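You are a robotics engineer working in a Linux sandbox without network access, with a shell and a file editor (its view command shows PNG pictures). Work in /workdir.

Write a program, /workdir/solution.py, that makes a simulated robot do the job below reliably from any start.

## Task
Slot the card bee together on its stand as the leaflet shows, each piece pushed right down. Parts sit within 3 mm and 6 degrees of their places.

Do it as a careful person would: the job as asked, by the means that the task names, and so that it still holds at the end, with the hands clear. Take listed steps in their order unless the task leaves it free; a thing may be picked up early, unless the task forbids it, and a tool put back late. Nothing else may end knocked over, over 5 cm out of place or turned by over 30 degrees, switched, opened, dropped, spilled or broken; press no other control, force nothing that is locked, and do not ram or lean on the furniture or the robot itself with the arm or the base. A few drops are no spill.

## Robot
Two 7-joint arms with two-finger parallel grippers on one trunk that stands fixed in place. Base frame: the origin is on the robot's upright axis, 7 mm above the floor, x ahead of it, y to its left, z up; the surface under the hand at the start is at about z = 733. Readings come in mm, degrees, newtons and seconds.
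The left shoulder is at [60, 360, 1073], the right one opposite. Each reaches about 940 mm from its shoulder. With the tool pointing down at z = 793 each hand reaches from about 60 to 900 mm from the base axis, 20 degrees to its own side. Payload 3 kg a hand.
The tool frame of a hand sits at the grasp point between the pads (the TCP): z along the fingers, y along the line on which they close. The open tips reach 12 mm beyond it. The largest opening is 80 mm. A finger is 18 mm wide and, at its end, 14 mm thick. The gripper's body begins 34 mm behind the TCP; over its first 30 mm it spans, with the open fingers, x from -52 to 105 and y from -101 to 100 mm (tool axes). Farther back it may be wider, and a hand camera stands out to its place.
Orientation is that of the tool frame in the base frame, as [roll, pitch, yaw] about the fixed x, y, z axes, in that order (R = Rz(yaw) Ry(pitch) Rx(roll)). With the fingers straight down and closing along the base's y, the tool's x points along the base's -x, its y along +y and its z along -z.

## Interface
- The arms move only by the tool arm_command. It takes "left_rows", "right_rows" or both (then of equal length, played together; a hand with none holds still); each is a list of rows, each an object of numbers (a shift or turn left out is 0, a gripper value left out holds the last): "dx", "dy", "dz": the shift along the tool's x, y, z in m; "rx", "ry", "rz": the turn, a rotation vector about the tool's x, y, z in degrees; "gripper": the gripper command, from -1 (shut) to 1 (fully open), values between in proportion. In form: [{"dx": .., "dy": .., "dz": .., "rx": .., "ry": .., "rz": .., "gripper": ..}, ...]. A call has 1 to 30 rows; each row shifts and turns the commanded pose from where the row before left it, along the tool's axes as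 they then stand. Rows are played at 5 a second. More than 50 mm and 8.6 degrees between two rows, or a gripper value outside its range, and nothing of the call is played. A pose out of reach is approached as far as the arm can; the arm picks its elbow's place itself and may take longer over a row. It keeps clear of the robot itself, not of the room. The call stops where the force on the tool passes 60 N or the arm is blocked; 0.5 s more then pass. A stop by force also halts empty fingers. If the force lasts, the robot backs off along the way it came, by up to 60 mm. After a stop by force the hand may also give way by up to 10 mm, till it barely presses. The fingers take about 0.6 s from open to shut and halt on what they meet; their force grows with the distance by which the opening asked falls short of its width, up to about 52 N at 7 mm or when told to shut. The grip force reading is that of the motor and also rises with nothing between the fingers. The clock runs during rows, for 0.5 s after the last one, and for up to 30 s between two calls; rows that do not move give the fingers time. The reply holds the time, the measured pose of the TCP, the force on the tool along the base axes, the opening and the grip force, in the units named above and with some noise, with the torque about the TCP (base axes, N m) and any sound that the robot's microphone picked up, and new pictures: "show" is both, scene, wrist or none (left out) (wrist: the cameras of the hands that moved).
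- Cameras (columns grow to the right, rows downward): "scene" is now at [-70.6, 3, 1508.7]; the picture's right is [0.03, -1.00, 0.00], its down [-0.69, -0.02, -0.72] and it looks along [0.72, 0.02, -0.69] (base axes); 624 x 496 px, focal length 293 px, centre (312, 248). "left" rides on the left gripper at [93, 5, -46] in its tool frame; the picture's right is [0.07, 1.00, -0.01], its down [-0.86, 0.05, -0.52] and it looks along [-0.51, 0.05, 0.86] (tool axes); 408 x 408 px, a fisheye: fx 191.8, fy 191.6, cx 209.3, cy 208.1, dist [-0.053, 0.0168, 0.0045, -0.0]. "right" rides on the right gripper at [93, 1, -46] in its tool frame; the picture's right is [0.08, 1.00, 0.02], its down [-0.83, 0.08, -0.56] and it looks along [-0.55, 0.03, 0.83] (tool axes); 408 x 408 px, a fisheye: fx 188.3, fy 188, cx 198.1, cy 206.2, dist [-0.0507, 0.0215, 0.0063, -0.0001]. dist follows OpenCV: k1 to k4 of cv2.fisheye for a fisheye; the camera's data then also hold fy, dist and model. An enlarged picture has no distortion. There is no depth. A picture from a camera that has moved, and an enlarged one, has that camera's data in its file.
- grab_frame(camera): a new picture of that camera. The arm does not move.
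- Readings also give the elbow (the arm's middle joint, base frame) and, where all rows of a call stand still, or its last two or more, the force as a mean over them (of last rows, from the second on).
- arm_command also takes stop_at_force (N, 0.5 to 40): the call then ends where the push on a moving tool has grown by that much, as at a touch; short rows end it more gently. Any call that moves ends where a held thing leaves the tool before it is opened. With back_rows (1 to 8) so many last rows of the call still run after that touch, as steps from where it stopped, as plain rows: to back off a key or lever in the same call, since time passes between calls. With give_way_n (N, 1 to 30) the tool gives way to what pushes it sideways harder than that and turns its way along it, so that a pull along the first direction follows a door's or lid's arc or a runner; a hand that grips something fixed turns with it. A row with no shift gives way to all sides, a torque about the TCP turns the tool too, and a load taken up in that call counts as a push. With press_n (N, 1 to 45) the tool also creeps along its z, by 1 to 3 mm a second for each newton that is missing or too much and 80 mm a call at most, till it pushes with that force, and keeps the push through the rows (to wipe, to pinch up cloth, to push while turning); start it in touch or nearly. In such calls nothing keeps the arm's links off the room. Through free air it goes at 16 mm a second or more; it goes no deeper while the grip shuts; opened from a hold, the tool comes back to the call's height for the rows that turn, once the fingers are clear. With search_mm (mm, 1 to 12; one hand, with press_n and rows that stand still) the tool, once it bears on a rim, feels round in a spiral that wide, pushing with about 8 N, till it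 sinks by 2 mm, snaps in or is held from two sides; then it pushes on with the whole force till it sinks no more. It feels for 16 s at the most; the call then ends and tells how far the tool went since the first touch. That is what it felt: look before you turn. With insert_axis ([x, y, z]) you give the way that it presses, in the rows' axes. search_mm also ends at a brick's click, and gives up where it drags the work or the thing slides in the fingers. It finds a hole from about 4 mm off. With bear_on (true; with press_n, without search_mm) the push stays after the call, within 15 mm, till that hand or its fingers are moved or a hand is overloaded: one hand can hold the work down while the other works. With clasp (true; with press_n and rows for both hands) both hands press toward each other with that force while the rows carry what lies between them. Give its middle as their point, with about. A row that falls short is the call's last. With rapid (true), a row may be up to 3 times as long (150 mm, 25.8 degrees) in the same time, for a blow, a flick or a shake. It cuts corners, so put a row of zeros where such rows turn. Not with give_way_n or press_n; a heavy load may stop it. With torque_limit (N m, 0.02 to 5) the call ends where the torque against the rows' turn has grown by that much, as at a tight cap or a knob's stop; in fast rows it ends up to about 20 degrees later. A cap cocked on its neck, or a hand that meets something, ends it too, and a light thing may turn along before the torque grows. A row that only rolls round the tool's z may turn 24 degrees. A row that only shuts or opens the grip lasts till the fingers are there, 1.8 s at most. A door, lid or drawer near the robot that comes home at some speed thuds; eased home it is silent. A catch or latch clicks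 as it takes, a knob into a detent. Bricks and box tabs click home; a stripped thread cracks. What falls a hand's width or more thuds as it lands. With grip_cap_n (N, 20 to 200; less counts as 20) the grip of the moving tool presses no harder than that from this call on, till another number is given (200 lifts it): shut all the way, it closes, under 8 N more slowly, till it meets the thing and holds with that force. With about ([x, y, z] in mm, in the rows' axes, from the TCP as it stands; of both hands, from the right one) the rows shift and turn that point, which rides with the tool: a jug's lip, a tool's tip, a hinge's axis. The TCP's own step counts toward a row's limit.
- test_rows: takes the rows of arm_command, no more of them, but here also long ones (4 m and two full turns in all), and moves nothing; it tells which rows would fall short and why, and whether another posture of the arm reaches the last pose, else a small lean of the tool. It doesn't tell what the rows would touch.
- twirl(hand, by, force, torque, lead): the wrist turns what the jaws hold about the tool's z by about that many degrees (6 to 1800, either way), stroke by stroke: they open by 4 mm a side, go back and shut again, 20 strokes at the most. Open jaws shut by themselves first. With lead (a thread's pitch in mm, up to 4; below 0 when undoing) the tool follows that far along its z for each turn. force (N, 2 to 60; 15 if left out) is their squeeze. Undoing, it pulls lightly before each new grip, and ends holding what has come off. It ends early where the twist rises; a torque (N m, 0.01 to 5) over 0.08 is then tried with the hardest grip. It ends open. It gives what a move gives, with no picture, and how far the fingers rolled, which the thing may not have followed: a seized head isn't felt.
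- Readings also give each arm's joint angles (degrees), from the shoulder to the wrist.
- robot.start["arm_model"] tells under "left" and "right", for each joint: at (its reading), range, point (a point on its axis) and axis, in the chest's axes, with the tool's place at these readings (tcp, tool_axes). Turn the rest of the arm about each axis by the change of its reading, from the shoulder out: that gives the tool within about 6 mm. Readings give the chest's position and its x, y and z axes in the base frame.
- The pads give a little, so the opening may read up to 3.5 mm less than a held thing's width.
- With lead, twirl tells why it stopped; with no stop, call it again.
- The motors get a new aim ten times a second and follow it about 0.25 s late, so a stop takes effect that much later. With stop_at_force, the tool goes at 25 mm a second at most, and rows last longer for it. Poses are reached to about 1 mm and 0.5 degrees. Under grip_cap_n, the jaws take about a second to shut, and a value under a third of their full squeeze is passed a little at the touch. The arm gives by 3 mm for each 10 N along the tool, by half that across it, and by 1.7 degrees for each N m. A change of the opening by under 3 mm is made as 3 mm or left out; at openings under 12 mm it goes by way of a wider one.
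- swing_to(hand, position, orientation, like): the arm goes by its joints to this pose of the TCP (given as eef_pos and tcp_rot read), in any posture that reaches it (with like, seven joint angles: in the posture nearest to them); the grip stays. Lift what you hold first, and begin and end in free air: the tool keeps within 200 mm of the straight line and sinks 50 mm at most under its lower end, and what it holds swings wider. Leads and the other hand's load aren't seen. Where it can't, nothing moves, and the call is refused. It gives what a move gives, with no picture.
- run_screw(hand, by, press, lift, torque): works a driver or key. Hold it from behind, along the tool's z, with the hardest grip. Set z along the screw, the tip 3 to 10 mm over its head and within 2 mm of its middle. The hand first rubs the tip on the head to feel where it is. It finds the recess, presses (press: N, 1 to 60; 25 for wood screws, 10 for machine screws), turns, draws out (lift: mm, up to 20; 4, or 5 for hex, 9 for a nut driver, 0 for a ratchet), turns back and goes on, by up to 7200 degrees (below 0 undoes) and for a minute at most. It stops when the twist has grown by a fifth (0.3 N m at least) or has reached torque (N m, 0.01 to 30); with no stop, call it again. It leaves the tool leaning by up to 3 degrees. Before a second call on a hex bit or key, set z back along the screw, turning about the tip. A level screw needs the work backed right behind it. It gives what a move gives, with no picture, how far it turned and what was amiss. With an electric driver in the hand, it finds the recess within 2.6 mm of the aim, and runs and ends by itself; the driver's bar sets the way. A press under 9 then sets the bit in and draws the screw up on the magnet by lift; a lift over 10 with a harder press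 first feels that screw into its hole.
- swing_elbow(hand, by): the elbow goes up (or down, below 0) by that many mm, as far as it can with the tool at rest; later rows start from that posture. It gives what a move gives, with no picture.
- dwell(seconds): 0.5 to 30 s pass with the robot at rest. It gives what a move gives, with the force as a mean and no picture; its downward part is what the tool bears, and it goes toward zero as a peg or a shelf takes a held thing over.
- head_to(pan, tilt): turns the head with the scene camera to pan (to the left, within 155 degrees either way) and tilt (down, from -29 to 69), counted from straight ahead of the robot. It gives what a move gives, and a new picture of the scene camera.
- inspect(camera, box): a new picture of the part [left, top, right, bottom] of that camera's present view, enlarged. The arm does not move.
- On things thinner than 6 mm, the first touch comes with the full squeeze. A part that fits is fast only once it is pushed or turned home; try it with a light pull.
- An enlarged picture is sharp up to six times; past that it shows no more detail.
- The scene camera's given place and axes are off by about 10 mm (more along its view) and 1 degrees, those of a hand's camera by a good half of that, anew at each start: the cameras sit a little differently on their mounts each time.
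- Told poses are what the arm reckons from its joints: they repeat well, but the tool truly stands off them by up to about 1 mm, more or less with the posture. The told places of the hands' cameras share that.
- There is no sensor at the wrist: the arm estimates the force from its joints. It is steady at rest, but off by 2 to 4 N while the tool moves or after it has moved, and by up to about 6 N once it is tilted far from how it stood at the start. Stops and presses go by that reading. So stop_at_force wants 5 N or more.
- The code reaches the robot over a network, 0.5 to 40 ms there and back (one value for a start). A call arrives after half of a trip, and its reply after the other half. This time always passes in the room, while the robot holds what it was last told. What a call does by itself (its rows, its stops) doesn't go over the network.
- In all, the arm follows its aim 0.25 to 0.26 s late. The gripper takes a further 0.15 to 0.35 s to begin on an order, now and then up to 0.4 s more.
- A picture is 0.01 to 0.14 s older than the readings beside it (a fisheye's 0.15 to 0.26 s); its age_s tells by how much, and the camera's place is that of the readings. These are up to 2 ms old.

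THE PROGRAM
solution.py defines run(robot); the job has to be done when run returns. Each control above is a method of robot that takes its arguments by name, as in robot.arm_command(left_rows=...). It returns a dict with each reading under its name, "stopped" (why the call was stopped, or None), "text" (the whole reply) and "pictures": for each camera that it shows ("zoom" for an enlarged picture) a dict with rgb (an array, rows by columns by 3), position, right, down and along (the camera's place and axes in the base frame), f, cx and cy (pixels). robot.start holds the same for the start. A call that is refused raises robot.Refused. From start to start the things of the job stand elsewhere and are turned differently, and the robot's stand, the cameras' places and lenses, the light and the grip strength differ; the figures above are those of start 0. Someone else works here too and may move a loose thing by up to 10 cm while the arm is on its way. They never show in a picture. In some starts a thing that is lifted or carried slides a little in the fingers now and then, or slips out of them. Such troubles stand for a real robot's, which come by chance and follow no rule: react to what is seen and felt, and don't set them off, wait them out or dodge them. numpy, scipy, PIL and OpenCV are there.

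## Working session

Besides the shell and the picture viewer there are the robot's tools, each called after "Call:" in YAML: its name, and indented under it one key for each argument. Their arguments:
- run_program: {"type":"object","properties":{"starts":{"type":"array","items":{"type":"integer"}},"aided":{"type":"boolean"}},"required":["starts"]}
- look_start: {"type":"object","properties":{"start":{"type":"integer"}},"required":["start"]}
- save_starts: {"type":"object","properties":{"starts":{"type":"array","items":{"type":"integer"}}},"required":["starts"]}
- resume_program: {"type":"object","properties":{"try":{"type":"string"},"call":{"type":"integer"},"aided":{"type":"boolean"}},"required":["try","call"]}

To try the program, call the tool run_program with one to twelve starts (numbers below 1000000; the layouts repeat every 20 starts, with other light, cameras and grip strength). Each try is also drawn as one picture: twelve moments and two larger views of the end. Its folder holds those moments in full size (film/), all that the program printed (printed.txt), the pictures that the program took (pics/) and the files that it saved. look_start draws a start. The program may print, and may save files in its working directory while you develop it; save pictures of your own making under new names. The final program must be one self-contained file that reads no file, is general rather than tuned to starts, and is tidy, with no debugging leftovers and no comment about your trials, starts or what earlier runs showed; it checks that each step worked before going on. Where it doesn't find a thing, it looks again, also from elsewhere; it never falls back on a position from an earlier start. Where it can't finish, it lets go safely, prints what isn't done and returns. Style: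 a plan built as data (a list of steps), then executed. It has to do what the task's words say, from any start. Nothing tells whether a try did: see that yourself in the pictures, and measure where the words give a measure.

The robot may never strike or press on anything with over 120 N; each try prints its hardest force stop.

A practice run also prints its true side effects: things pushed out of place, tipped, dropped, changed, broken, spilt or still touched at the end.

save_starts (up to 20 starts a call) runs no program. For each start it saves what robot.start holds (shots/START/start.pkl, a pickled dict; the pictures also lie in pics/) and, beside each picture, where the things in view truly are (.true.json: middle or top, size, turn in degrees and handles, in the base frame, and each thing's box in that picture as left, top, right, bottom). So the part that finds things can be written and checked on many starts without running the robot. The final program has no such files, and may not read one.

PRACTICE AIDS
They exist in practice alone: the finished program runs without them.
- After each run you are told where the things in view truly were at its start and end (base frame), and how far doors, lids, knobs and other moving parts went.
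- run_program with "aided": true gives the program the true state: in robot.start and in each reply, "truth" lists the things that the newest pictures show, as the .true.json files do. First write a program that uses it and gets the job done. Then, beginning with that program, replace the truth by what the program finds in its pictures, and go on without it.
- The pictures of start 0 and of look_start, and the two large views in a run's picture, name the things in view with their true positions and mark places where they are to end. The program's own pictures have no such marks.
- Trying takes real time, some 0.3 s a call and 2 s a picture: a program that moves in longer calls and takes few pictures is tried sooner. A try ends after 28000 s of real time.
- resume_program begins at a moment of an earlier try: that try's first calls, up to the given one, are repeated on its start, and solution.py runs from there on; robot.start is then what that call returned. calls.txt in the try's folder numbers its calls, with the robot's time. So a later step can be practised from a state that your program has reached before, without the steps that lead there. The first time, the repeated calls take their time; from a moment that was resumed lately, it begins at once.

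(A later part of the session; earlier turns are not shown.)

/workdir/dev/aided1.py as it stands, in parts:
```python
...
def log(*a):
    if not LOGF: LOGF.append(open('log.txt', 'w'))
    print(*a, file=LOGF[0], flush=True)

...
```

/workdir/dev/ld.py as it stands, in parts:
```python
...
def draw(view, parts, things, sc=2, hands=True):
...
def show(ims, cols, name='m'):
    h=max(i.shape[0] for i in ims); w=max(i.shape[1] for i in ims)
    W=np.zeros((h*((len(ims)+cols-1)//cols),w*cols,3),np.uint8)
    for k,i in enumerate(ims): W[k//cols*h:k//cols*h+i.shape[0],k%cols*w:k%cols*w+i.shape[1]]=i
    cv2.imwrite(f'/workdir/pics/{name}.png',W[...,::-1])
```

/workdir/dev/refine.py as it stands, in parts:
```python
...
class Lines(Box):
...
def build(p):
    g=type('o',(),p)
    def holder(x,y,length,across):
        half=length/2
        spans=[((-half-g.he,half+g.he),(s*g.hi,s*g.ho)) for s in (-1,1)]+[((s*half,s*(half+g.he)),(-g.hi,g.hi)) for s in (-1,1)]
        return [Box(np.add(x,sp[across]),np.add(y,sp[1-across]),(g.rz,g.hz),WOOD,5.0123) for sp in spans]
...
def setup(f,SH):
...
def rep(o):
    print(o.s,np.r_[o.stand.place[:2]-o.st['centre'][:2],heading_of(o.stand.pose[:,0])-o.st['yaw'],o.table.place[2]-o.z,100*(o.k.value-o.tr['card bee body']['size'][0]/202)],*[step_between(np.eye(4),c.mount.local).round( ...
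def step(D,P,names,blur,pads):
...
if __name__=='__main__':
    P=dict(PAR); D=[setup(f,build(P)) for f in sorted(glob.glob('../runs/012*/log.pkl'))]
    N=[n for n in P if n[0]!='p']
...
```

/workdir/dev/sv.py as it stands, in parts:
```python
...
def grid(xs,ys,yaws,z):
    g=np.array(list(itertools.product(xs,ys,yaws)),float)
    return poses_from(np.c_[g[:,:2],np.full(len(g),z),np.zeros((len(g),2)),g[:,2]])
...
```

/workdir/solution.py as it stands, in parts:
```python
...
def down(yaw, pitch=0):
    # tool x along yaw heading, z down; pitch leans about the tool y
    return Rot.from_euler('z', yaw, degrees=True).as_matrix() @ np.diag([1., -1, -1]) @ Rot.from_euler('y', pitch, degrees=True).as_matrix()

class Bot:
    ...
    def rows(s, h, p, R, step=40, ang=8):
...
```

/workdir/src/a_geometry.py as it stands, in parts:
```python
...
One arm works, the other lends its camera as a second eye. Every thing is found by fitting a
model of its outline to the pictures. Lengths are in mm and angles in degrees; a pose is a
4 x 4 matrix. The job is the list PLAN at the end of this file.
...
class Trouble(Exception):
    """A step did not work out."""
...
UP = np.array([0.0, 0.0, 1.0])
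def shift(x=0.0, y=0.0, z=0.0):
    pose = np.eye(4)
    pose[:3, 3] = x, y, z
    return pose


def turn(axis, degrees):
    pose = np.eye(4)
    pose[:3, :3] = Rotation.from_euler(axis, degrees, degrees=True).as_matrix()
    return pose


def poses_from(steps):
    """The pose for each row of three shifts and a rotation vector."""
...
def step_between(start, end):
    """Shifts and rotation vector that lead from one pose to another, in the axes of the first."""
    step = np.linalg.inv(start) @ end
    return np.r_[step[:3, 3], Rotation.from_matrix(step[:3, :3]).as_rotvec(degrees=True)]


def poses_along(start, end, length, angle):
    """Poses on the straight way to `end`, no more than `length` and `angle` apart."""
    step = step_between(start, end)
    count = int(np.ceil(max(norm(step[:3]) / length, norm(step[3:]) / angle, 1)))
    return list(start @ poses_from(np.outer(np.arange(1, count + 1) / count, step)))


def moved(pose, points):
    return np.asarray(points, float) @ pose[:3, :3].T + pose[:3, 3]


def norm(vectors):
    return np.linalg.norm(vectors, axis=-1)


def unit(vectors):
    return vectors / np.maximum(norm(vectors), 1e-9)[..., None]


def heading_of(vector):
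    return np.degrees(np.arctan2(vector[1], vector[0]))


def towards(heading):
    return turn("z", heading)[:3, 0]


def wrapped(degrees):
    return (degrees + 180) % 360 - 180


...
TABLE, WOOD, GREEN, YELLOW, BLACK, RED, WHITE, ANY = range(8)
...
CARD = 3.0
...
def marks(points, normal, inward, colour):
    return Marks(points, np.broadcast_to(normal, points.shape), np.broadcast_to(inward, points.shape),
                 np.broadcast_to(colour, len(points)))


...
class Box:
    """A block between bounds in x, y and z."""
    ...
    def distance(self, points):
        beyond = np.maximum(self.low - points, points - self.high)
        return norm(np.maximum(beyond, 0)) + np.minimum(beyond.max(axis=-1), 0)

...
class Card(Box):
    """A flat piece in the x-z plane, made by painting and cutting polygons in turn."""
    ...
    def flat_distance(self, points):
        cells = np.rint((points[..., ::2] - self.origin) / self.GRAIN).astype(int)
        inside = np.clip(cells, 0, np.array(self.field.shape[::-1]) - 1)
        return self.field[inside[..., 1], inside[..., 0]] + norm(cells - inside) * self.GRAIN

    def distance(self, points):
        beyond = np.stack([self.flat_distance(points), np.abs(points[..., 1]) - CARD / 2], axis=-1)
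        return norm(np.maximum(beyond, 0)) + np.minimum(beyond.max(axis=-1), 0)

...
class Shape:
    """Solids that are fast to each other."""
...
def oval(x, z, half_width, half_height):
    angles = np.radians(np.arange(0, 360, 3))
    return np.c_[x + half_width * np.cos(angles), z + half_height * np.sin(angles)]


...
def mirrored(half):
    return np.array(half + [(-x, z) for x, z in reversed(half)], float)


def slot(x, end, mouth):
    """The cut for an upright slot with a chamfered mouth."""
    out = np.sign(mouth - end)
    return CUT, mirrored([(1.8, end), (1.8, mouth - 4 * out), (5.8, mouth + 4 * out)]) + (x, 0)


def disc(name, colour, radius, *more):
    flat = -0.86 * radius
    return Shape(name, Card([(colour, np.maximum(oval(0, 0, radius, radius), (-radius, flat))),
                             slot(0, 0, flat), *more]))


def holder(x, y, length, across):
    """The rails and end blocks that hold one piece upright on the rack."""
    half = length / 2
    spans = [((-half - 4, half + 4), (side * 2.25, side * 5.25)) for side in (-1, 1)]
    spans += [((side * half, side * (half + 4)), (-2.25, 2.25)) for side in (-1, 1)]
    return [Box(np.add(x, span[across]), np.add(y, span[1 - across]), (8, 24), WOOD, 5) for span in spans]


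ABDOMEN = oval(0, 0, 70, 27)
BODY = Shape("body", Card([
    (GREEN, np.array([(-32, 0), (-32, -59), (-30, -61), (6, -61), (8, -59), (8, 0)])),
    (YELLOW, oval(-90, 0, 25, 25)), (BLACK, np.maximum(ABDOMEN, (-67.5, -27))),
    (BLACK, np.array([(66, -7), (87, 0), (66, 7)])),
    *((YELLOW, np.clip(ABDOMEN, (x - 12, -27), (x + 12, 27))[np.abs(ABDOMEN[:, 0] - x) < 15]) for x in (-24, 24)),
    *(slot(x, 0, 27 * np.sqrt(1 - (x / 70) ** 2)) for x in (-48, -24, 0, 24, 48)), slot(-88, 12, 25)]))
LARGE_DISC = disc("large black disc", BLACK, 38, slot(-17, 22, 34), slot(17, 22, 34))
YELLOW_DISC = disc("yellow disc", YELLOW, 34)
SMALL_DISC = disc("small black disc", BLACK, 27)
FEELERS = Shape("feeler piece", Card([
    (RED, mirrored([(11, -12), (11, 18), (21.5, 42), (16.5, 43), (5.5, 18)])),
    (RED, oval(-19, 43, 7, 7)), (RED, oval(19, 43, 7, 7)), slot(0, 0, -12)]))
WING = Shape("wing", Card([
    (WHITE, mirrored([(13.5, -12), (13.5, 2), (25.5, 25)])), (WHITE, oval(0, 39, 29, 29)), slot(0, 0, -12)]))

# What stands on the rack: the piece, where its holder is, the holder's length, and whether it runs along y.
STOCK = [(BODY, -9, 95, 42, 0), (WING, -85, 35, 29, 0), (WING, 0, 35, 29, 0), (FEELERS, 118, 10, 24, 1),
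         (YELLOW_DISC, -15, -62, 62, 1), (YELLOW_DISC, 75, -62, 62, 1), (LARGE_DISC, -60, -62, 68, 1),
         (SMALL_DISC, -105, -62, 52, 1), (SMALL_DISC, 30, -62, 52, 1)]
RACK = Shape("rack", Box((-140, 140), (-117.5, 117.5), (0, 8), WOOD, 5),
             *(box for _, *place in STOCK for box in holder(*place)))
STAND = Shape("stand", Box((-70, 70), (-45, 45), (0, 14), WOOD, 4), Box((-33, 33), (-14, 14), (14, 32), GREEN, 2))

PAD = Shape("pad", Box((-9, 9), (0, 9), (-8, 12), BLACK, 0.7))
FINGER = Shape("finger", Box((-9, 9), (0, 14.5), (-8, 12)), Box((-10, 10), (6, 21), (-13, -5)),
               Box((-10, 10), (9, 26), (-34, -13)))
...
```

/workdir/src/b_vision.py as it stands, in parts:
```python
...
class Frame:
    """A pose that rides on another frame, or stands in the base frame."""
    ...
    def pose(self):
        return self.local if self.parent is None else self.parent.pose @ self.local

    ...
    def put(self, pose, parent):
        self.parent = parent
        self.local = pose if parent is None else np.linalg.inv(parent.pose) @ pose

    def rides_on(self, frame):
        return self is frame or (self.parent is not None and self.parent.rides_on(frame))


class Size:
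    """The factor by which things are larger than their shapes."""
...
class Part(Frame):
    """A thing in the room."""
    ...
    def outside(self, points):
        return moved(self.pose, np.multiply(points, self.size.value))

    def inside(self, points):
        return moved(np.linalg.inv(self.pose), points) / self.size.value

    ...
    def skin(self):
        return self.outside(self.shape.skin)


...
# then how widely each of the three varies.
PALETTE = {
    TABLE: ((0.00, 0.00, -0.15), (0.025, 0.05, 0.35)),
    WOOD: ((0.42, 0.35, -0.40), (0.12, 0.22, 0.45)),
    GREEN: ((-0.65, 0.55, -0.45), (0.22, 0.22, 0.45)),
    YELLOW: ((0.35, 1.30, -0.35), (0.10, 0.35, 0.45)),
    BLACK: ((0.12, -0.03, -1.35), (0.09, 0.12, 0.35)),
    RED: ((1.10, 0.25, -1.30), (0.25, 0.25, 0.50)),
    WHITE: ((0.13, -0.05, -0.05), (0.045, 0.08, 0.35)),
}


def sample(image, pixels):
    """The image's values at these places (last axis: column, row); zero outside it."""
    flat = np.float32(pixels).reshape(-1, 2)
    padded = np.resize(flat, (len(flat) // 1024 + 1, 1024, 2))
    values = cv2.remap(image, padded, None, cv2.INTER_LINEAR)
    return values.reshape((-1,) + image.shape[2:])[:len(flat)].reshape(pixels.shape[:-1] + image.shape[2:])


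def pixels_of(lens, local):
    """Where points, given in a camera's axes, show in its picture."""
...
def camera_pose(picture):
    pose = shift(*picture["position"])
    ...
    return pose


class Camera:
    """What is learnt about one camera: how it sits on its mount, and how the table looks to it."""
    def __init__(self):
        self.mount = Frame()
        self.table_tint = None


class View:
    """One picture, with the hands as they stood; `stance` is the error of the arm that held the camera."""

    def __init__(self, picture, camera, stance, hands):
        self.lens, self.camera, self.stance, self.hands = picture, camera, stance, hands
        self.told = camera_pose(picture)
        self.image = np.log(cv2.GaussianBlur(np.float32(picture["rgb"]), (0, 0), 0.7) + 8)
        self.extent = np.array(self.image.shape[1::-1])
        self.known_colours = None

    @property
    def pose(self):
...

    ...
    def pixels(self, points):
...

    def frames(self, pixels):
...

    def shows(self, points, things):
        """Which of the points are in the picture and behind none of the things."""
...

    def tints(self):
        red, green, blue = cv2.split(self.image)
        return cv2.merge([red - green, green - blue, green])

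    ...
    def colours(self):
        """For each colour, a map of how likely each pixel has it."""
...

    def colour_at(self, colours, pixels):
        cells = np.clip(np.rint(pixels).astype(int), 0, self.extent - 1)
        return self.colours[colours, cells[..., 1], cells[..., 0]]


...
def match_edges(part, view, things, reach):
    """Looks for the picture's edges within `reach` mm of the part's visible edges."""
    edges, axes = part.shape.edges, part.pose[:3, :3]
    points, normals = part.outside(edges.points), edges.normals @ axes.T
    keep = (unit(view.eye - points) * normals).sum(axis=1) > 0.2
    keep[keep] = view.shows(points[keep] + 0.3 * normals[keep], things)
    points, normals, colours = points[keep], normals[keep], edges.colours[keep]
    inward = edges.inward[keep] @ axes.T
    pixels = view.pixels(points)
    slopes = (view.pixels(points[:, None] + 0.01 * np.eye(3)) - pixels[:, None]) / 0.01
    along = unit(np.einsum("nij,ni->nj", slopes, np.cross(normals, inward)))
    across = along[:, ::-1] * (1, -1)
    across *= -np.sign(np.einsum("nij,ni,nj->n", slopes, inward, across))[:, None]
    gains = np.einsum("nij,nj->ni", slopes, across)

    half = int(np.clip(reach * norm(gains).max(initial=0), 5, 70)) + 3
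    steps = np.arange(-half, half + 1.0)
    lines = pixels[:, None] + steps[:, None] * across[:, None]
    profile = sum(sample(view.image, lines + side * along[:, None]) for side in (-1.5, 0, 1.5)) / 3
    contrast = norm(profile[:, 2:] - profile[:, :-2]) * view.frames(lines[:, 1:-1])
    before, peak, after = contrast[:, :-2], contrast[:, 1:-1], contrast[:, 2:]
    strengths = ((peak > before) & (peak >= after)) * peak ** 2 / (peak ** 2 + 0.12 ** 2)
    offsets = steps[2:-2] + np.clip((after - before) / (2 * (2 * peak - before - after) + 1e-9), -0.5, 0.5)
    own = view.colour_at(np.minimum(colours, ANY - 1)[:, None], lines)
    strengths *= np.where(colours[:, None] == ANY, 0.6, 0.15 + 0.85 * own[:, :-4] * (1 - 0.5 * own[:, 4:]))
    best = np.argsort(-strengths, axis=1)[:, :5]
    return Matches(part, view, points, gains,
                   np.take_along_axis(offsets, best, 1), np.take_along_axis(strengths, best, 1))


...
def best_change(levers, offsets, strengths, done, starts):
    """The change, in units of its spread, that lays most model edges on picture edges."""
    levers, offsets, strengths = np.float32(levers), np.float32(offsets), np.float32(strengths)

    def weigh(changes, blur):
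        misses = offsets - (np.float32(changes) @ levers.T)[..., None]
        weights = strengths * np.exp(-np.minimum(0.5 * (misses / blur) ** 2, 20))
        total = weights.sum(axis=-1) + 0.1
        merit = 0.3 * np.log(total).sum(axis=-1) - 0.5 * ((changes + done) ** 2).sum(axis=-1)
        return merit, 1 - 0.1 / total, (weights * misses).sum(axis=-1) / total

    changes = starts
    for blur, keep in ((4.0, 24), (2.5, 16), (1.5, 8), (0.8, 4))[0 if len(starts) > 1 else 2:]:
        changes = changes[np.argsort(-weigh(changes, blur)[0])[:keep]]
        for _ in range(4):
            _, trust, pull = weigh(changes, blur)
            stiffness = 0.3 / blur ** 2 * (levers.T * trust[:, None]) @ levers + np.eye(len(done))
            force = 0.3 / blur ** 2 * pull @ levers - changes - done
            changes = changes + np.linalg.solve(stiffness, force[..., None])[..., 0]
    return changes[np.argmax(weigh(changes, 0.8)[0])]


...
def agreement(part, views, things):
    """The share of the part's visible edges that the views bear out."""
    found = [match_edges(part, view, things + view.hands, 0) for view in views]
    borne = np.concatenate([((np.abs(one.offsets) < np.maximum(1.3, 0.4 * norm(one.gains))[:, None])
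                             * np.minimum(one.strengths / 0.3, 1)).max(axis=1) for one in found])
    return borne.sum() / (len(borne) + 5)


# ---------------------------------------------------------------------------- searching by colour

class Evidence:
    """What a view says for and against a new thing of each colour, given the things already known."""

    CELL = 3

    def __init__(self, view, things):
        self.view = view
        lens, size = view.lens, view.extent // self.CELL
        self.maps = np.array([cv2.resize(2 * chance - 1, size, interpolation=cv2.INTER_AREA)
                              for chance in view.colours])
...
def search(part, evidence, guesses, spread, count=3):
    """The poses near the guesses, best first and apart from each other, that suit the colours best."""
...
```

View /workdir/pics/m.png

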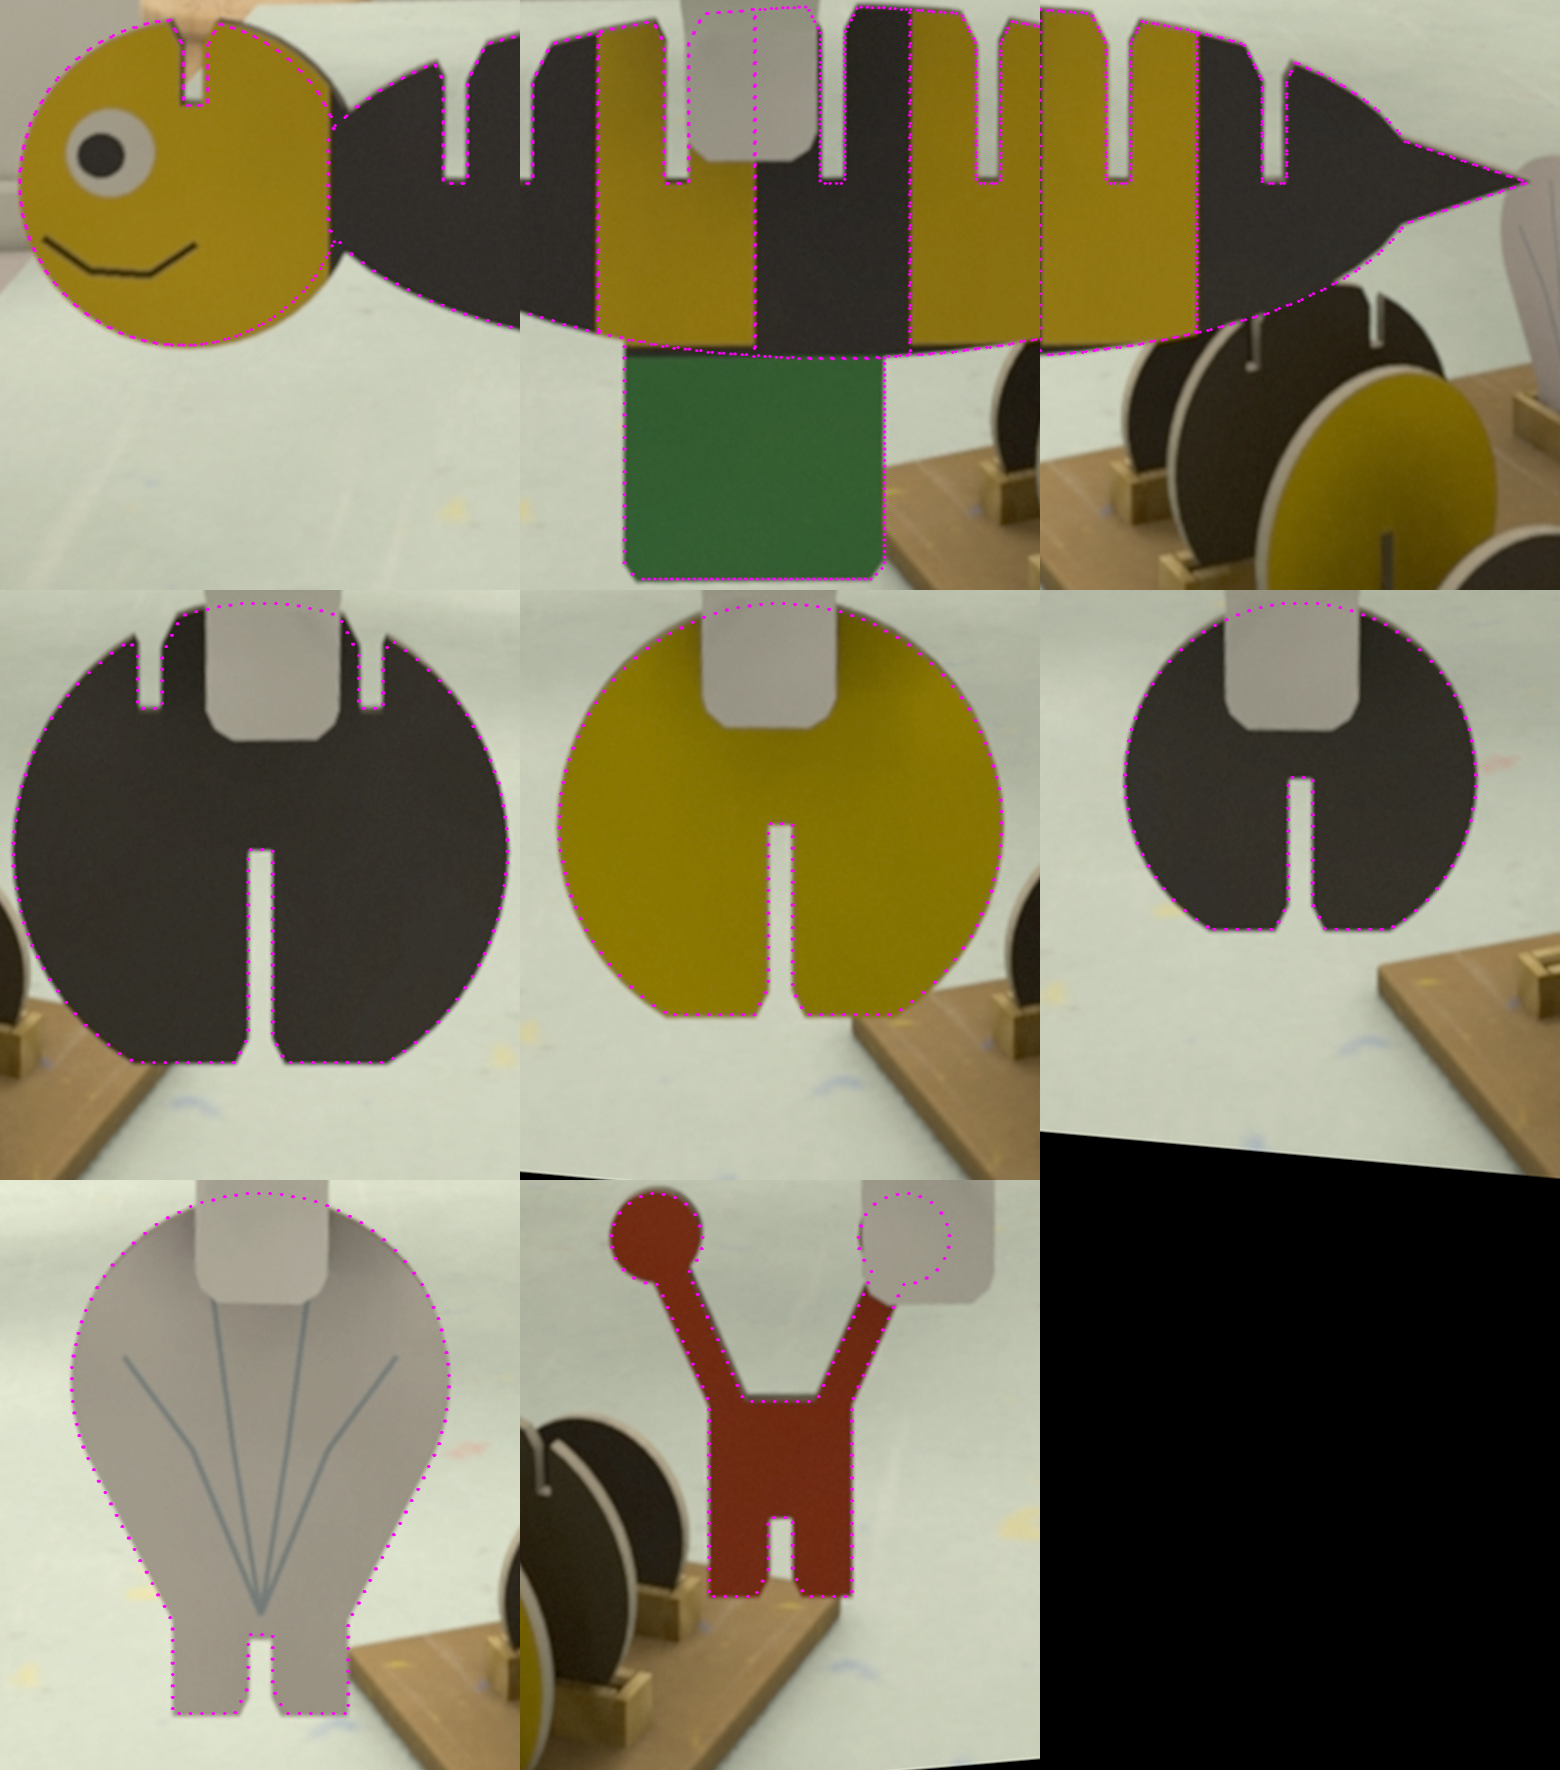

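```bash
cd /workdir && python - <<'EOF'
import re
f='src/a_geometry.py'; s=open(f).read()
a=s.index('def holder('); 
s=s[:a]+'''def holder(x, y, length, across):
    """The rails and end blocks that hold one piece upright on the rack."""
    half = length / 2
    spans = [((-half - 3, half + 3), (side * 2.3, side * 6.1)) for side in (-1, 1)]
    spans += [((side * half, side * (half + 3)), (-2.3, 2.3)) for side in (-1, 1)]
    return [Box(np.add(x, span[across]), np.add(y, span[1 - across]), (8, 20), WOOD, 5) for span in spans]


ABDOMEN, HEAD = oval(0, 0, 70, 27), oval(-89, 0, 26, 25)
TAB = np.array([(-32, 0), (-32, -59), (-30, -61), (6, -61), (8, -59), (8, 0)])
BODY = Shape("body", Card([
    (BLACK, ABDOMEN), (BLACK, HEAD), (BLACK, TAB), (BLACK, np.array([(66, -7), (87, 0), (66, 7)])),
    (GREEN, np.minimum(TAB, (8, -27))), (YELLOW, np.minimum(HEAD, (-67.5, 25))),
    *((YELLOW, np.clip(ABDOMEN, (x - 12, -25), (x + 12, 27))[np.abs(ABDOMEN[:, 0] - x) < 15]) for x in (-24, 24)),
    *(slot(x, 0, 27 * np.sqrt(1 - (x / 70) ** 2)) for x in (-48, -24, 0, 24, 48)), slot(-88, 12, 25)]))
LARGE_DISC = disc("large black disc", BLACK, 38, slot(-17, 22, 35), slot(17, 22, 35))
YELLOW_DISC = disc("yellow disc", YELLOW, 34)
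SMALL_DISC = disc("small black disc", BLACK, 27)
FEELERS = Shape("feeler piece", Card([
    (RED, mirrored([(11, -12), (11, 18), (21.7, 42), (16.5, 43), (5.2, 18)])),
    (RED, oval(-19, 43, 7, 7)), (RED, oval(19, 43, 7, 7)), slot(0, 0, -12)]))
WING = Shape("wing", Card([
    (WHITE, mirrored([(13.5, -12), (13.5, 3.5), (25.5, 25.3)])), (WHITE, oval(0, 39, 29, 29)), slot(0, 0, -12)]))

# What stands on the rack: the piece, where its holder is, the holder's length, and whether it runs along y.
STOCK = [(WING, -85, 35, 30, 0), (WING, 0, 35, 30, 0), (BODY, -10, 96, 42, 0), (FEELERS, 118, 10, 25, 1),
         (YELLOW_DISC, -15, -62, 62, 1), (YELLOW_DISC, 75, -62, 62, 1), (LARGE_DISC, -60, -62, 68, 1),
         (SMALL_DISC, -105, -62, 51, 1), (SMALL_DISC, 30, -62, 51, 1)]
BOARD = Box((-140, 140), (-117.5, 117.5), (1, 8), WOOD, 3)
RACK = Shape("rack", BOARD, *(box for _, *place in STOCK for box in holder(*place)))
STAND = Shape("stand", Box((-70, 70), (-45, 45), (1.5, 12.7), WOOD, 4), Box((-32.2, 32.2), (-13.8, 13.8), (14.5, 32), GREEN, 2))

PAD = Shape("pad", Box((-8.8, 8.8), (0, 9.4), (-6.6, 8.7), BLACK, 0.7))
'''+s[s.index('FINGER = '):]
open(f,'w').write(s)
EOF
cd dev && cat > t_col.py <<'EOF'
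from refine import *
SH=dict(rack=RACK,stand=STAND,pad=PAD)
D=[setup(f,SH) for f in sorted(glob.glob('../runs/012*/log.pkl'))]
stats={}
for o in D:
    RV=[v for v in o.W if v.tag=='rack']
    for p in o.pcs: fit([(p,v) for v in RV],{p:[2,2,.3,3,.5,2]},o.things,4,200)
    free=dict(o.free); free.update({p:[1,1,1,1,.5,1] for p in o.pcs})
    t=time.time(); fit(o.S+o.F+[(p,v) for p in o.pcs for v in RV],free,o.things,2,30)
    rep(o); print(time.time()-t,np.array([agreement(p,RV,o.things) for p in o.pcs]), np.array([p.local[2,3]/o.k.value+p.shape.low[2] for p in o.pcs]),[ o.rack.inside(p.outside([-12,0,-61])) for p in o.pcs if p.shape is BODY])
    for v in o.W:
        ti=v.tints()-np.float32(v.camera.table_tint)
        for p in o.things:
            F=p.shape.faces; P=p.outside(F.points); N=F.normals@p.pose[:3,:3].T
            ok=((unit(v.eye-P)*N).sum(1)>.25)&v.shows(P+.3*N,o.things+v.hands)
            if isinstance(p.shape.solids[0],Card): ok&=p.shape.solids[0].flat_distance(F.points)<-2
            for c in set(F.colours[ok]):
                x=sample(ti,v.pixels(P[ok&(F.colours==c)]))
                if len(x)>8: stats.setdefault((int(c),p.shape.name if c==WOOD else ''),[]).append(np.r_[np.median(x,0),np.subtract(*np.percentile(x,[84,16],0))/2])
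        P=grid(range(420,800,10),range(-450,450,10),[0],o.z)[:,:3,3]; x=sample(ti,v.pixels(P[v.shows(P,o.things+v.hands)]))
        stats.setdefault((0,''),[]).append(np.r_[np.median(x,0),np.subtract(*np.percentile(x,[84,16],0))/2])
for c in sorted(stats):
    x=np.array(stats[c]); print(c,len(x),'mean',x[:,:3].mean(0),'sd',x[:,:3].std(0),'min',x[:,:3].min(0),'max',x[:,:3].max(0),'within',np.median(x[:,3:],0))
show([draw(o.W[0],o.things,o.things,2.5)],1)
EOF
time python t_col.py
```

```text
20 [ 0.61 -0.98  0.36  0.04 -0.02] [  0.5   6.6 -19.6   0.1   0.1  -1.8] [ 2.9  0.4 -7.6 -0.1  0.3  0.1] [ 3.6  8.1  2.7 -0.1  0.5  0.3] stance [1.2 0.8 0.6 0.6 0.7 0.5]
1.7068071365356445 [0.8  0.91 0.87 0.88 0.88 0.92 0.76 0.78 0.85] [8.35 7.84 8.03 8.13 7.37 8.42 9.07 9.4  7.82] [array([-15.65, 110.  ,   8.33])]
21 [-0.03 -0.09 -0.28 -0.12 -0.25] [-2.4  8.4 -6.6 -0.4 -0.2 -0.4] [-0.5  2.6 -0.  -0.  -0.2  0.3] [ 3.2 -4.  -1.6 -0.3 -0.1 -0.2] stance [0.9 0.7 0.8 0.8 0.8 0.9]
1.9821410179138184 [0.8  0.92 0.92 0.93 0.84 0.94 0.88 0.87 0.91] [ 8.33  8.48  8.5   8.74  6.8   8.72 10.05 10.45  7.88] [array([-9.17, 98.51,  8.31])]
22 [-0.25  0.41  0.23  0.68 -0.14] [  2.7 -10.1   4.1  -0.3   0.5   0.3] [ -2.4   3.8 -10.5  -0.6  -0.1   0.1] [ 6.7  4.6  1.8 -0.3 -0.  -0.1] stance [0.6 0.5 0.6 0.6 0.9 0.2]
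1.9590799808502197 [0.86 0.91 0.94 0.92 0.93 0.98 0.86 0.85 0.87] [8.38 8.16 8.6  8.54 8.34 8.5  9.27 9.47 8.13] [array([-11.05, 106.32,   8.4 ])]
24 [ 0.55  0.48  0.44  0.17 -0.44] [-1.5  7.  -7.5 -0.3  0.2  0.4] [ 3.2  1.4 -0.4  0.6 -0.  -0.2] [ 2.6 -5.6 -7.1 -0.1  0.1  0.3] stance [0.7 0.9 0.7 0.7 1.2 0.6]
1.8492114543914795 [0.87 0.87 0.83 0.91 0.82 0.92 0.75 0.8  0.83] [8.63 7.9  7.69 8.57 7.26 8.16 8.68 9.27 8.25] [array([-10.71, 109.99,   8.61])]
26 [-0.57  0.47  0.38  0.2  -0.38] [-3.9  7.3  7.2 -0.   0.  -1.2] [ 2.  -5.8  4.4 -0.2  0.5 -0.4] [ 0.3  0.   2.6 -0.3 -1.   0.2] stance [1.  1.1 0.5 0.5 0.8 0.1]
1.967876672744751 [0.83 0.87 0.85 0.88 0.84 0.86 0.66 0.79 0.86] [ 8.73  7.62  8.06  8.25  7.61  8.21  8.94 10.42  8.02] [array([ -4.8 , 105.46,   8.74])]
29 [ 0.21  0.53 -0.2   0.18 -0.39] [-0.3 -5.5 25.3 -0.8  0.5  0.1] [-1.4 -1.7 -0.1  0.  -0.4 -0.1] [-2.8 -2.  -8.2  0.1 -0.7  0.4] stance [0.7 0.1 0.8 0.8 1.  0.7]
1.976924180984497 [0.86 0.93 0.92 0.95 0.94 0.96 0.74 0.74 0.86] [8.54 8.46 8.78 8.79 8.59 8.65 9.19 8.94 8.17] [array([-9.39, 97.16,  8.52])]
32 [ 0.37  0.44 -0.29 -0.26 -0.18] [-5.1 -1.6 -0.2  1.1  0.8 -0.4] [-2.7 -7.5 -2.4  0.3  0.3  0.7] [-3.5  0.3  3.5  0.3 -0.3 -0.5] stance [1.1 0.9 0.7 0.7 0.7 0.3]
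1.826958179473877 [0.86 0.93 0.89 0.95 0.9  0.89 0.84 0.76 0.82] [8.74 8.73 8.61 8.69 8.08 8.2  9.42 9.53 7.91] [array([-9.42, 96.96,  8.72])]
37 [-0.44  0.63 -0.37 -0.06 -0.15] [-8.2 -2.1 26.2 -0.4  0.2 -0. ] [-0.1 -0.1 -6.7  0.1  0.1 -0. ] [-1.8 -0.4  2.6 -0.3 -0.   0.4] stance [0.3 0.3 0.2 0.2 0.7 0.5]
2.029204845428467 [0.84 0.93 0.94 0.94 0.92 0.95 0.81 0.83 0.86] [8.21 8.1  8.52 8.41 8.34 8.29 8.88 8.91 8.11] [array([-17.36, 107.66,   8.21])]
(0, '') 72 mean [-0.01  0.01 -0.02] sd [0.03 0.05 0.12] min [-0.08 -0.07 -0.37] max [0.05 0.15 0.24] within [0.01 0.01 0.08]
(1, 'rack') 55 mean [ 0.29  0.23 -0.44] sd [0.05 0.07 0.2 ] min [ 0.18  0.09 -1.21] max [ 0.38  0.44 -0.16] within [0.02 0.03 0.2 ]
(1, 'stand') 62 mean [ 0.29  0.41 -0.18] sd [0.06 0.12 0.16] min [ 0.13  0.16 -0.75] max [0.42 0.67 0.14] within [0.03 0.04 0.19]
(2, '') 80 mean [-0.56  0.53 -0.41] sd [0.1  0.13 0.22] min [-0.74  0.24 -0.99] max [-0.27  0.82  0.15] within [0.12 0.06 0.22]
(3, '') 77 mean [ 0.32  1.36 -0.42] sd [0.06 0.48 0.29] min [ 0.15  0.62 -0.92] max [0.44 2.43 0.11] within [0.01 0.15 0.1 ]
(4, '') 97 mean [ 0.14  0.   -1.52] sd [0.05 0.08 0.26] min [ 0.02 -0.1  -2.31] max [ 0.26  0.26 -1.06] within [0.03 0.04 0.1 ]
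(5, '') 20 mean [ 1.15  0.22 -1.49] sd [0.11 0.32 0.13] min [ 0.98 -0.27 -1.87] max [ 1.38  0.67 -1.18] within [0.11 0.07 0.15]
(6, '') 58 mean [ 0.08 -0.04  0.04] sd [0.04 0.05 0.15] min [ 0.01 -0.11 -0.38] max [0.15 0.09 0.29] within [0.01 0.01 0.06]
real	0m54.147s
user	1m7.174s
sys	0m6.713s
```

View /workdir/pics/m.png

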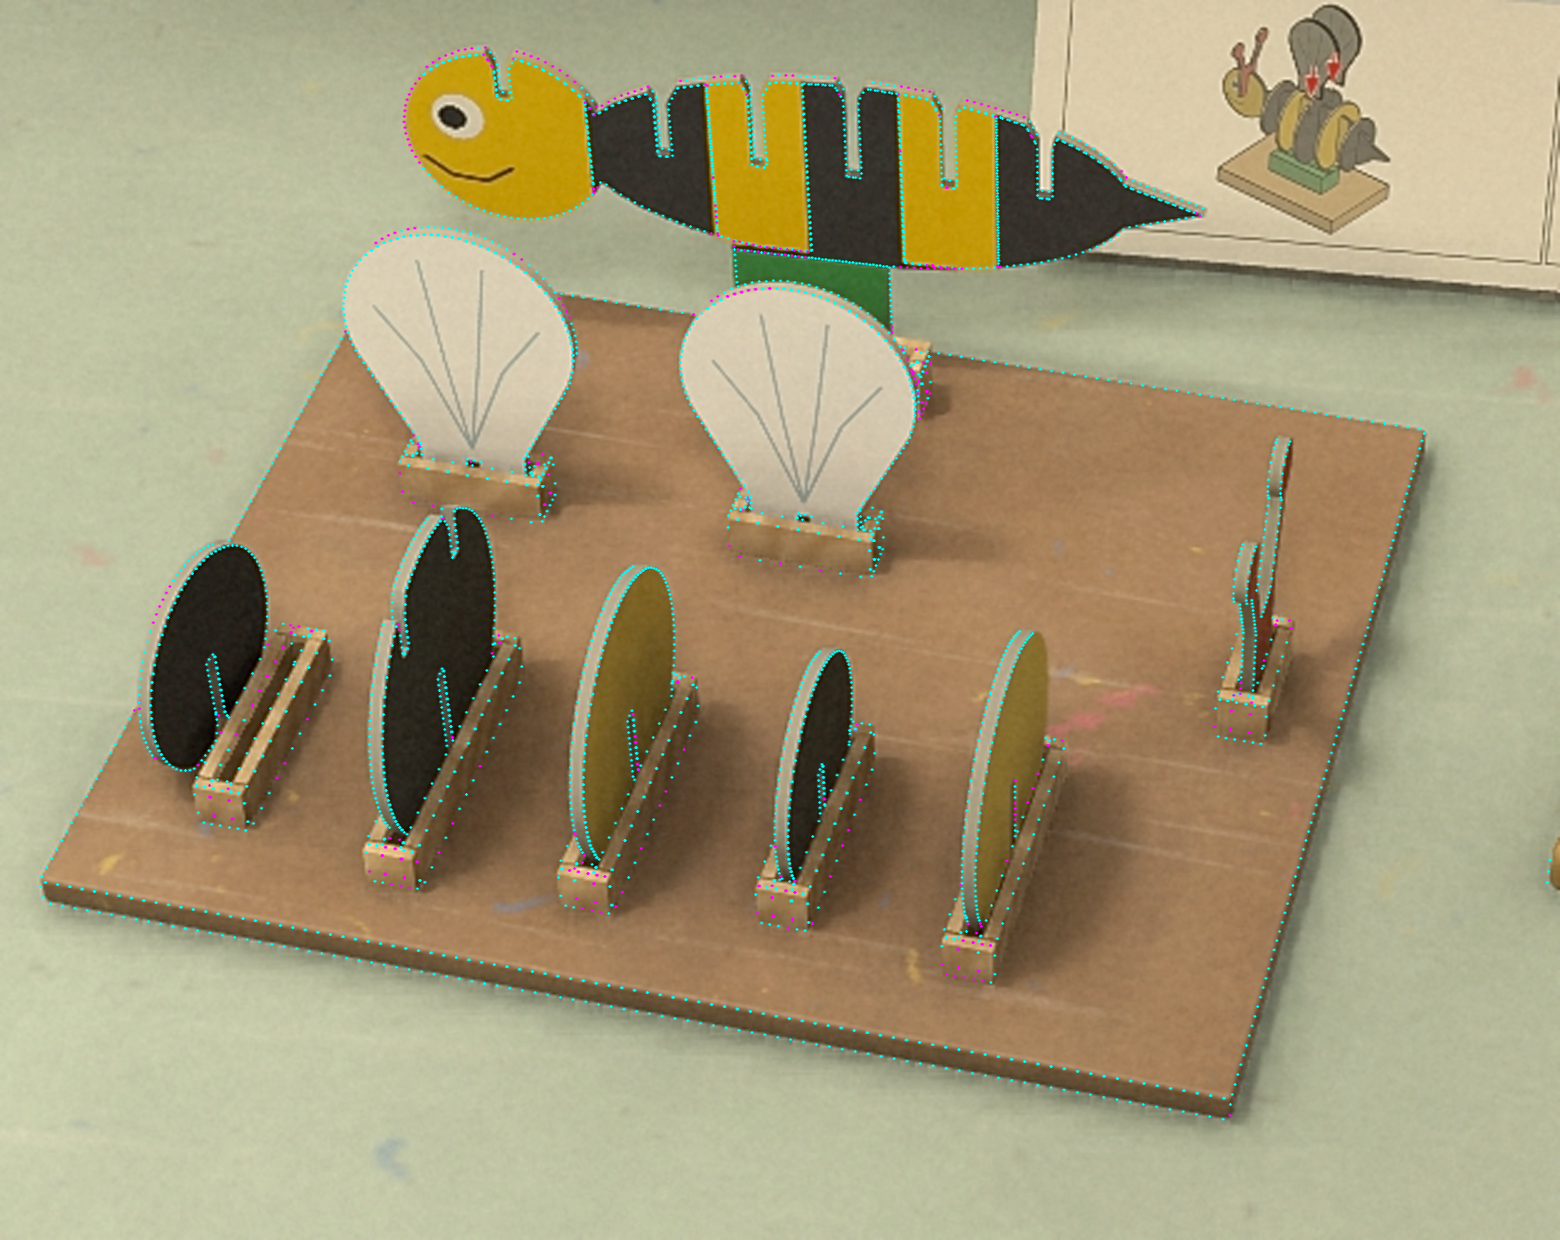

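```bash
cd /workdir && python - <<'EOF'
f='src/b_vision.py'; s=open(f).read()
a=s.index('PALETTE = {'); b=s.index('def sample(')
s=s[:a]+'''PALETTE = {
    TABLE: ((0.00, 0.00, -0.10), (0.022, 0.035, 0.30)),
    WOOD: ((0.30, 0.33, -0.40), (0.07, 0.15, 0.40)),
    GREEN: ((-0.52, 0.50, -0.50), (0.17, 0.16, 0.45)),
    YELLOW: ((0.32, 1.40, -0.42), (0.07, 0.45, 0.38)),
    BLACK: ((0.14, 0.00, -1.52), (0.07, 0.10, 0.30)),
    RED: ((1.05, 0.22, -1.30), (0.22, 0.30, 0.40)),
    WHITE: ((0.09, -0.04, 0.00), (0.04, 0.06, 0.28)),
}


'''+s[b:]
s=s.replace('''        self.mount = Frame()
        self.table_tint = None
''','''        self.mount = Frame()
        self.table_tint = np.array([-0.06, 0.12, 5.0])
''')
s=s.replace('''    def __init__(self, picture, camera, stance, hands):
        self.lens, self.camera, self.stance, self.hands = picture, camera, stance, hands
        self.told = camera_pose(picture)
        self.image = np.log(cv2.GaussianBlur(np.float32(picture["rgb"]), (0, 0), 0.7) + 8)
        self.extent = np.array(self.image.shape[1::-1])
        self.known_colours = None
''','''    def __init__(self, picture, camera, hands, things, table_points):
        self.lens, self.camera, self.hands, self.stance = picture, camera, hands, Frame()
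        self.told = camera_pose(picture)
        self.image = cv2.GaussianBlur(np.float32(picture["rgb"]), (0, 0), 0.7) + 8
        self.extent = np.array(self.image.shape[1::-1])
        self.colours = self.classify(table_points[self.shows(table_points, things + hands)])
''')
a=s.index('    def tints(self)'); b=s.index('    def colour_at')
s=s[:a]+'''    def classify(self, bare_points):
        """For each colour, a map of how likely each pixel has it; the bare table sets the balance."""
        red, green, blue = cv2.split(np.log(self.image))
        tints = cv2.merge([red - green, green - blue, green])
        bare = sample(tints, self.pixels(bare_points))
        bare = bare[(np.abs(bare - self.camera.table_tint) < (0.15, 0.25, 0.7)).all(axis=1)]
        if len(bare) > 15:
            crowding = (np.abs(bare[:, None, :2] - bare[::len(bare) // 200 + 1, :2]) < 0.02).all(axis=2).sum(axis=1)
            self.camera.table_tint = np.median(bare[crowding >= np.median(crowding)], axis=0)
        tints -= np.float32(self.camera.table_tint)
        odds = np.array([(1 + (((tints - mean) / spread) ** 2).sum(axis=-1) / 6) ** -4.5 / spread.prod()
                         for mean, spread in np.float32(list(PALETTE.values()))])
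        return odds / (odds.sum(axis=0) + 1e-4)

'''+s[b:]
s=s.replace('''    strengths = ((peak > before) & (peak >= after)) * peak ** 2 / (peak ** 2 + 0.12 ** 2)
''','''    strengths = ((peak > before) & (peak >= after)) * peak ** 2 / (peak ** 2 + (3 + 0.05 * norm(profile[:, 2:-2])) ** 2)
''')
s=s.replace('''    for blur, keep in ((4.0, 24), (2.5, 16), (1.5, 8), (0.8, 4))[0 if len(starts) > 1 else 2:]:
''','''    widest = max(1.5, np.abs(offsets).max(initial=0) / 4)
    for blur, keep in ((8.0, 24), (4.0, 20), (2.5, 14), (1.5, 8), (0.8, 4)):
        if blur > widest:
            continue
''')
s=s.replace('''    return borne.sum() / (len(borne) + 5)
''','''    return borne.sum() / (len(borne) + 5)


def colour_share(part, views, things):
    """The share of the part's visible faces that has the right colour in the views."""
    faces = part.shape.faces
    points, normals = part.outside(faces.points), faces.normals @ part.pose[:3, :3].T
    chances = [np.full(5, 0.6)]
    for view in views:
        seen = (unit(view.eye - points) * normals).sum(axis=1) > 0.2
        seen[seen] = view.shows(points[seen] + 0.3 * normals[seen], things + view.hands)
        chances.append(view.colour_at(faces.colours[seen], view.pixels(points[seen])) > 0.2)
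    return np.concatenate(chances).mean()
''')
open(f,'w').write(s)
f='src/a_geometry.py'; s=open(f).read()
s=s[:s.index('FINGER = ')]+'''FINGER = Shape("finger", Box((-9, 9), (0, 14.5), (-7, 12), spacing=2), Box((-10, 10), (8, 18), (-9, -5), spacing=2),
               Box((-10, 10), (10, 22), (-15, -9), spacing=2), Box((-10, 10), (12, 26), (-34, -15), spacing=2))
PALM = Shape("palm", Box((-23, 23), (-102, 102), (-60, -34), spacing=5), Box((-54, 34), (-102, 102), (-110, -56), spacing=8),
             Box((-55, 55), (-55, 55), (-260, -100), spacing=15), Box((72, 116), (-22, 26), (-85, -34), spacing=5),
             Box((30, 100), (-8, 12), (-125, -70), spacing=15))
TIP = 12.0
'''
open(f,'w').write(s)
EOF
cat > src/c_robot.py <<'EOF'


# ---------------------------------------------------------------------------- the arms

REACH = 778.0


def pointing_down(place, heading):
    """The tool pose with the fingers straight down and the hand's camera towards `heading`."""
    return shift(*place) @ turn("z", heading) @ turn("x", 180)


def hand_parts(pose, opening):
    fingers = [Part(FINGER, local=pose @ turn("z", side) @ shift(y=opening / 2)) for side in (0, 180)]
    return fingers + [Part(PALM, local=pose)]


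class Arm:
    """One arm. Every move starts from the measured pose, so errors do not add up."""

    def __init__(self, robot, name):
        self.robot, self.name = robot, name
        self.side = 1 if name == "left" else -1
        self.shoulder = np.array([60.0, 360.0 * self.side, 1073.0])
        self.tool = Frame()
        self.read(robot.start)
        self.lens = robot.start["pictures"][name]
        self.camera_in_tool = np.linalg.inv(self.tool.pose) @ camera_pose(self.lens)

    def read(self, reply):
        self.tool.local = shift(*reply[self.name + "_eef_pos"]) @ turn("xyz", reply[self.name + "_tcp_rot"])
        self.opening = reply[self.name + "_grip_width"]
        self.force = np.array(reply[self.name + "_ft_force"])

    def play(self, rows, **options):
        """Plays the rows; False if they were stopped."""
        for first in range(0, len(rows), 30):
            reply = self.robot.arm_command(**{self.name + "_rows": rows[first:first + 30]}, **options)
            self.read(reply)
            if reply["stopped"]:
                return False
        return True

    def rows_through(self, waypoints, pace, twist=8.0):
        poses = [self.tool.pose]
        for waypoint in waypoints:
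            swing = self.wrist_turn(waypoint) - self.wrist_turn(poses[-1])
            if abs(swing) > 120:
                halfway = poses[-1].copy()
                halfway[:3, 3] = (halfway[:3, 3] + waypoint[:3, 3]) / 2
                halfway[:3, :3] = turn("z", swing / 2)[:3, :3] @ halfway[:3, :3]
                poses += poses_along(poses[-1], halfway, pace, twist)
            poses += poses_along(poses[-1], waypoint, pace, twist)
        steps = [step_between(*pair) / (1000, 1000, 1000, 1, 1, 1) for pair in itertools.pairwise(poses)]
        return [dict(zip(("dx", "dy", "dz", "rx", "ry", "rz"), step.tolist())) for step in steps]

    def move(self, *waypoints, pace=40.0, twist=8.0, **options):
        """Moves through the poses by `pace` mm and `twist` degrees a row; False if it was stopped."""
        return self.play(self.rows_through(waypoints, pace, twist), **options)

    def go(self, *waypoints, **options):
        """Moves where nothing should stop the arm."""
        if not self.move(*waypoints, **options):
            raise Trouble(f"the {self.name} arm was stopped on its way")
        if norm(self.tool.place - waypoints[-1][:3, 3]) > 12:
            raise Trouble(f"the {self.name} arm fell short of its aim")

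    def settle(self, pose, within=(0.35, 0.35, 0.8)):
        """Corrects what is left of a move."""
        for _ in range(4):
            miss = np.abs(step_between(self.tool.pose, pose))
            if (miss[:3] < within).all() and miss[3:].max() < 0.6:
                return
            self.go(pose, pace=5)

    def grip(self, opening, **options):
        self.play([{"gripper": opening / 40 - 1}], **options)

    def wrist_turn(self, pose):
        """How far the wrist is turned from the middle of its range with the tool at this pose."""
        heading = heading_of(np.cross(UP, pose[:3, 1]))
        return wrapped(heading - heading_of(pose[:3, 3] - self.shoulder) - (180 - 45 * self.side))

    def distance_to(self, place):
        return norm((place - self.shoulder)[..., :2])

    def reaches(self, pose):
        return 230 < self.distance_to(pose[:3, 3]) < REACH + 12 and abs(self.wrist_turn(pose)) < 150
EOF
cat > src/d_scene.py <<'EOF'


# ---------------------------------------------------------------------------- keeping track of the work

ON_TABLE = np.array([1, 1, 0, 0, 0, 0.5])
ARM_ERROR = np.array([0.7, 0.7, 0.7, 0, 0, 0])
MOUNT_ERROR = np.array([4, 4, 6, 0.4, 0.4, 0.4])
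SEEN = 0.5


def table_poses(xs, ys, headings):
    x, y, heading = np.array(list(itertools.product(xs, ys, headings)), float).T
    return poses_from(np.c_[x, y, np.zeros((len(x), 3)), heading])


def scatter(pose, ranges, count):
    """Poses spread evenly round a pose, by up to so much along and about its axes."""
    return pose @ poses_from(np.random.default_rng(1).uniform(-1, 1, (count, 6)) * ranges)


class Workshop:
    """The robot's cameras and its picture of where everything is."""

    def __init__(self, robot):
        self.robot = robot
        self.arms = {name: Arm(robot, name) for name in ("left", "right")}
        self.cameras = {name: Camera() for name in ("left", "right", "scene")}
        self.scene_lens = robot.start["pictures"]["scene"]
        self.size = Size()
        self.table = Frame(local=shift(z=738))
        self.brink = Part(BRINK, parent=self.table)
        self.rack, self.stand = (Part(shape, self.size, self.table) for shape in (RACK, STAND))
        self.pieces = [Part(shape, self.size, self.rack) for shape, *_ in STOCK]
        self.things = []

    # -- looking

    def view_of(self, name, picture):
        hands = [part for arm in self.arms.values() for part in hand_parts(arm.tool.pose, arm.opening)
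                 if arm.name != name or part.shape is FINGER]
        spots = (self.table.pose @ table_poses(range(400, 850, 10), range(-600, 600, 10), [0]))[:, :3, 3]
        return View(picture, self.cameras[name], hands, self.things, spots)

    def look(self, name, target, radius):
        """An enlarged picture of what lies within `radius` of the target."""
        arm = self.arms.get(name)
        lens = arm.lens if arm else self.scene_lens
        pose = (arm.tool.pose @ arm.camera_in_tool if arm else camera_pose(lens)) @ self.cameras[name].mount.local
        local = moved(np.linalg.inv(pose), target)
        extent = np.array(lens["rgb"].shape[1::-1])
        half = extent * np.clip(lens["f"] * np.arctan(radius / norm(local)) / extent[1], 1 / 12, 0.3)
        centre = np.clip(pixels_of(lens, local), half, extent - half)
        reply = self.robot.inspect(camera=name, box=np.rint(np.r_[centre - half, centre + half]).astype(int).tolist())
        return self.view_of(name, reply["pictures"]["zoom"])

    def travel(self, arm, pose):
        """Takes an empty hand to a pose, over the top of everything."""
        height = max(self.table.place[2] + 225, min(arm.tool.place[2], pose[2, 3]))
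        arm.go(*(shift(z=max(0, height - end[2, 3])) @ end for end in (arm.tool.pose, pose)), pose)

    def park(self, arm):
        pose = pointing_down((400, 480 * arm.side, 1000), 180)
        if np.abs(step_between(arm.tool.pose, pose)).max() > 10:
            self.travel(arm, pose)

    def lookout(self, arm, target, heading, distance):
        """The tool pose from which the hand's camera looks down on the target from `heading`."""
        eye = target + distance * unit(towards(heading) + 1.4 * UP)
        return pointing_down(eye, heading) @ shift(*-arm.camera_in_tool[:3, 3])

    def look_from(self, arm, target, heading, distance, radius):
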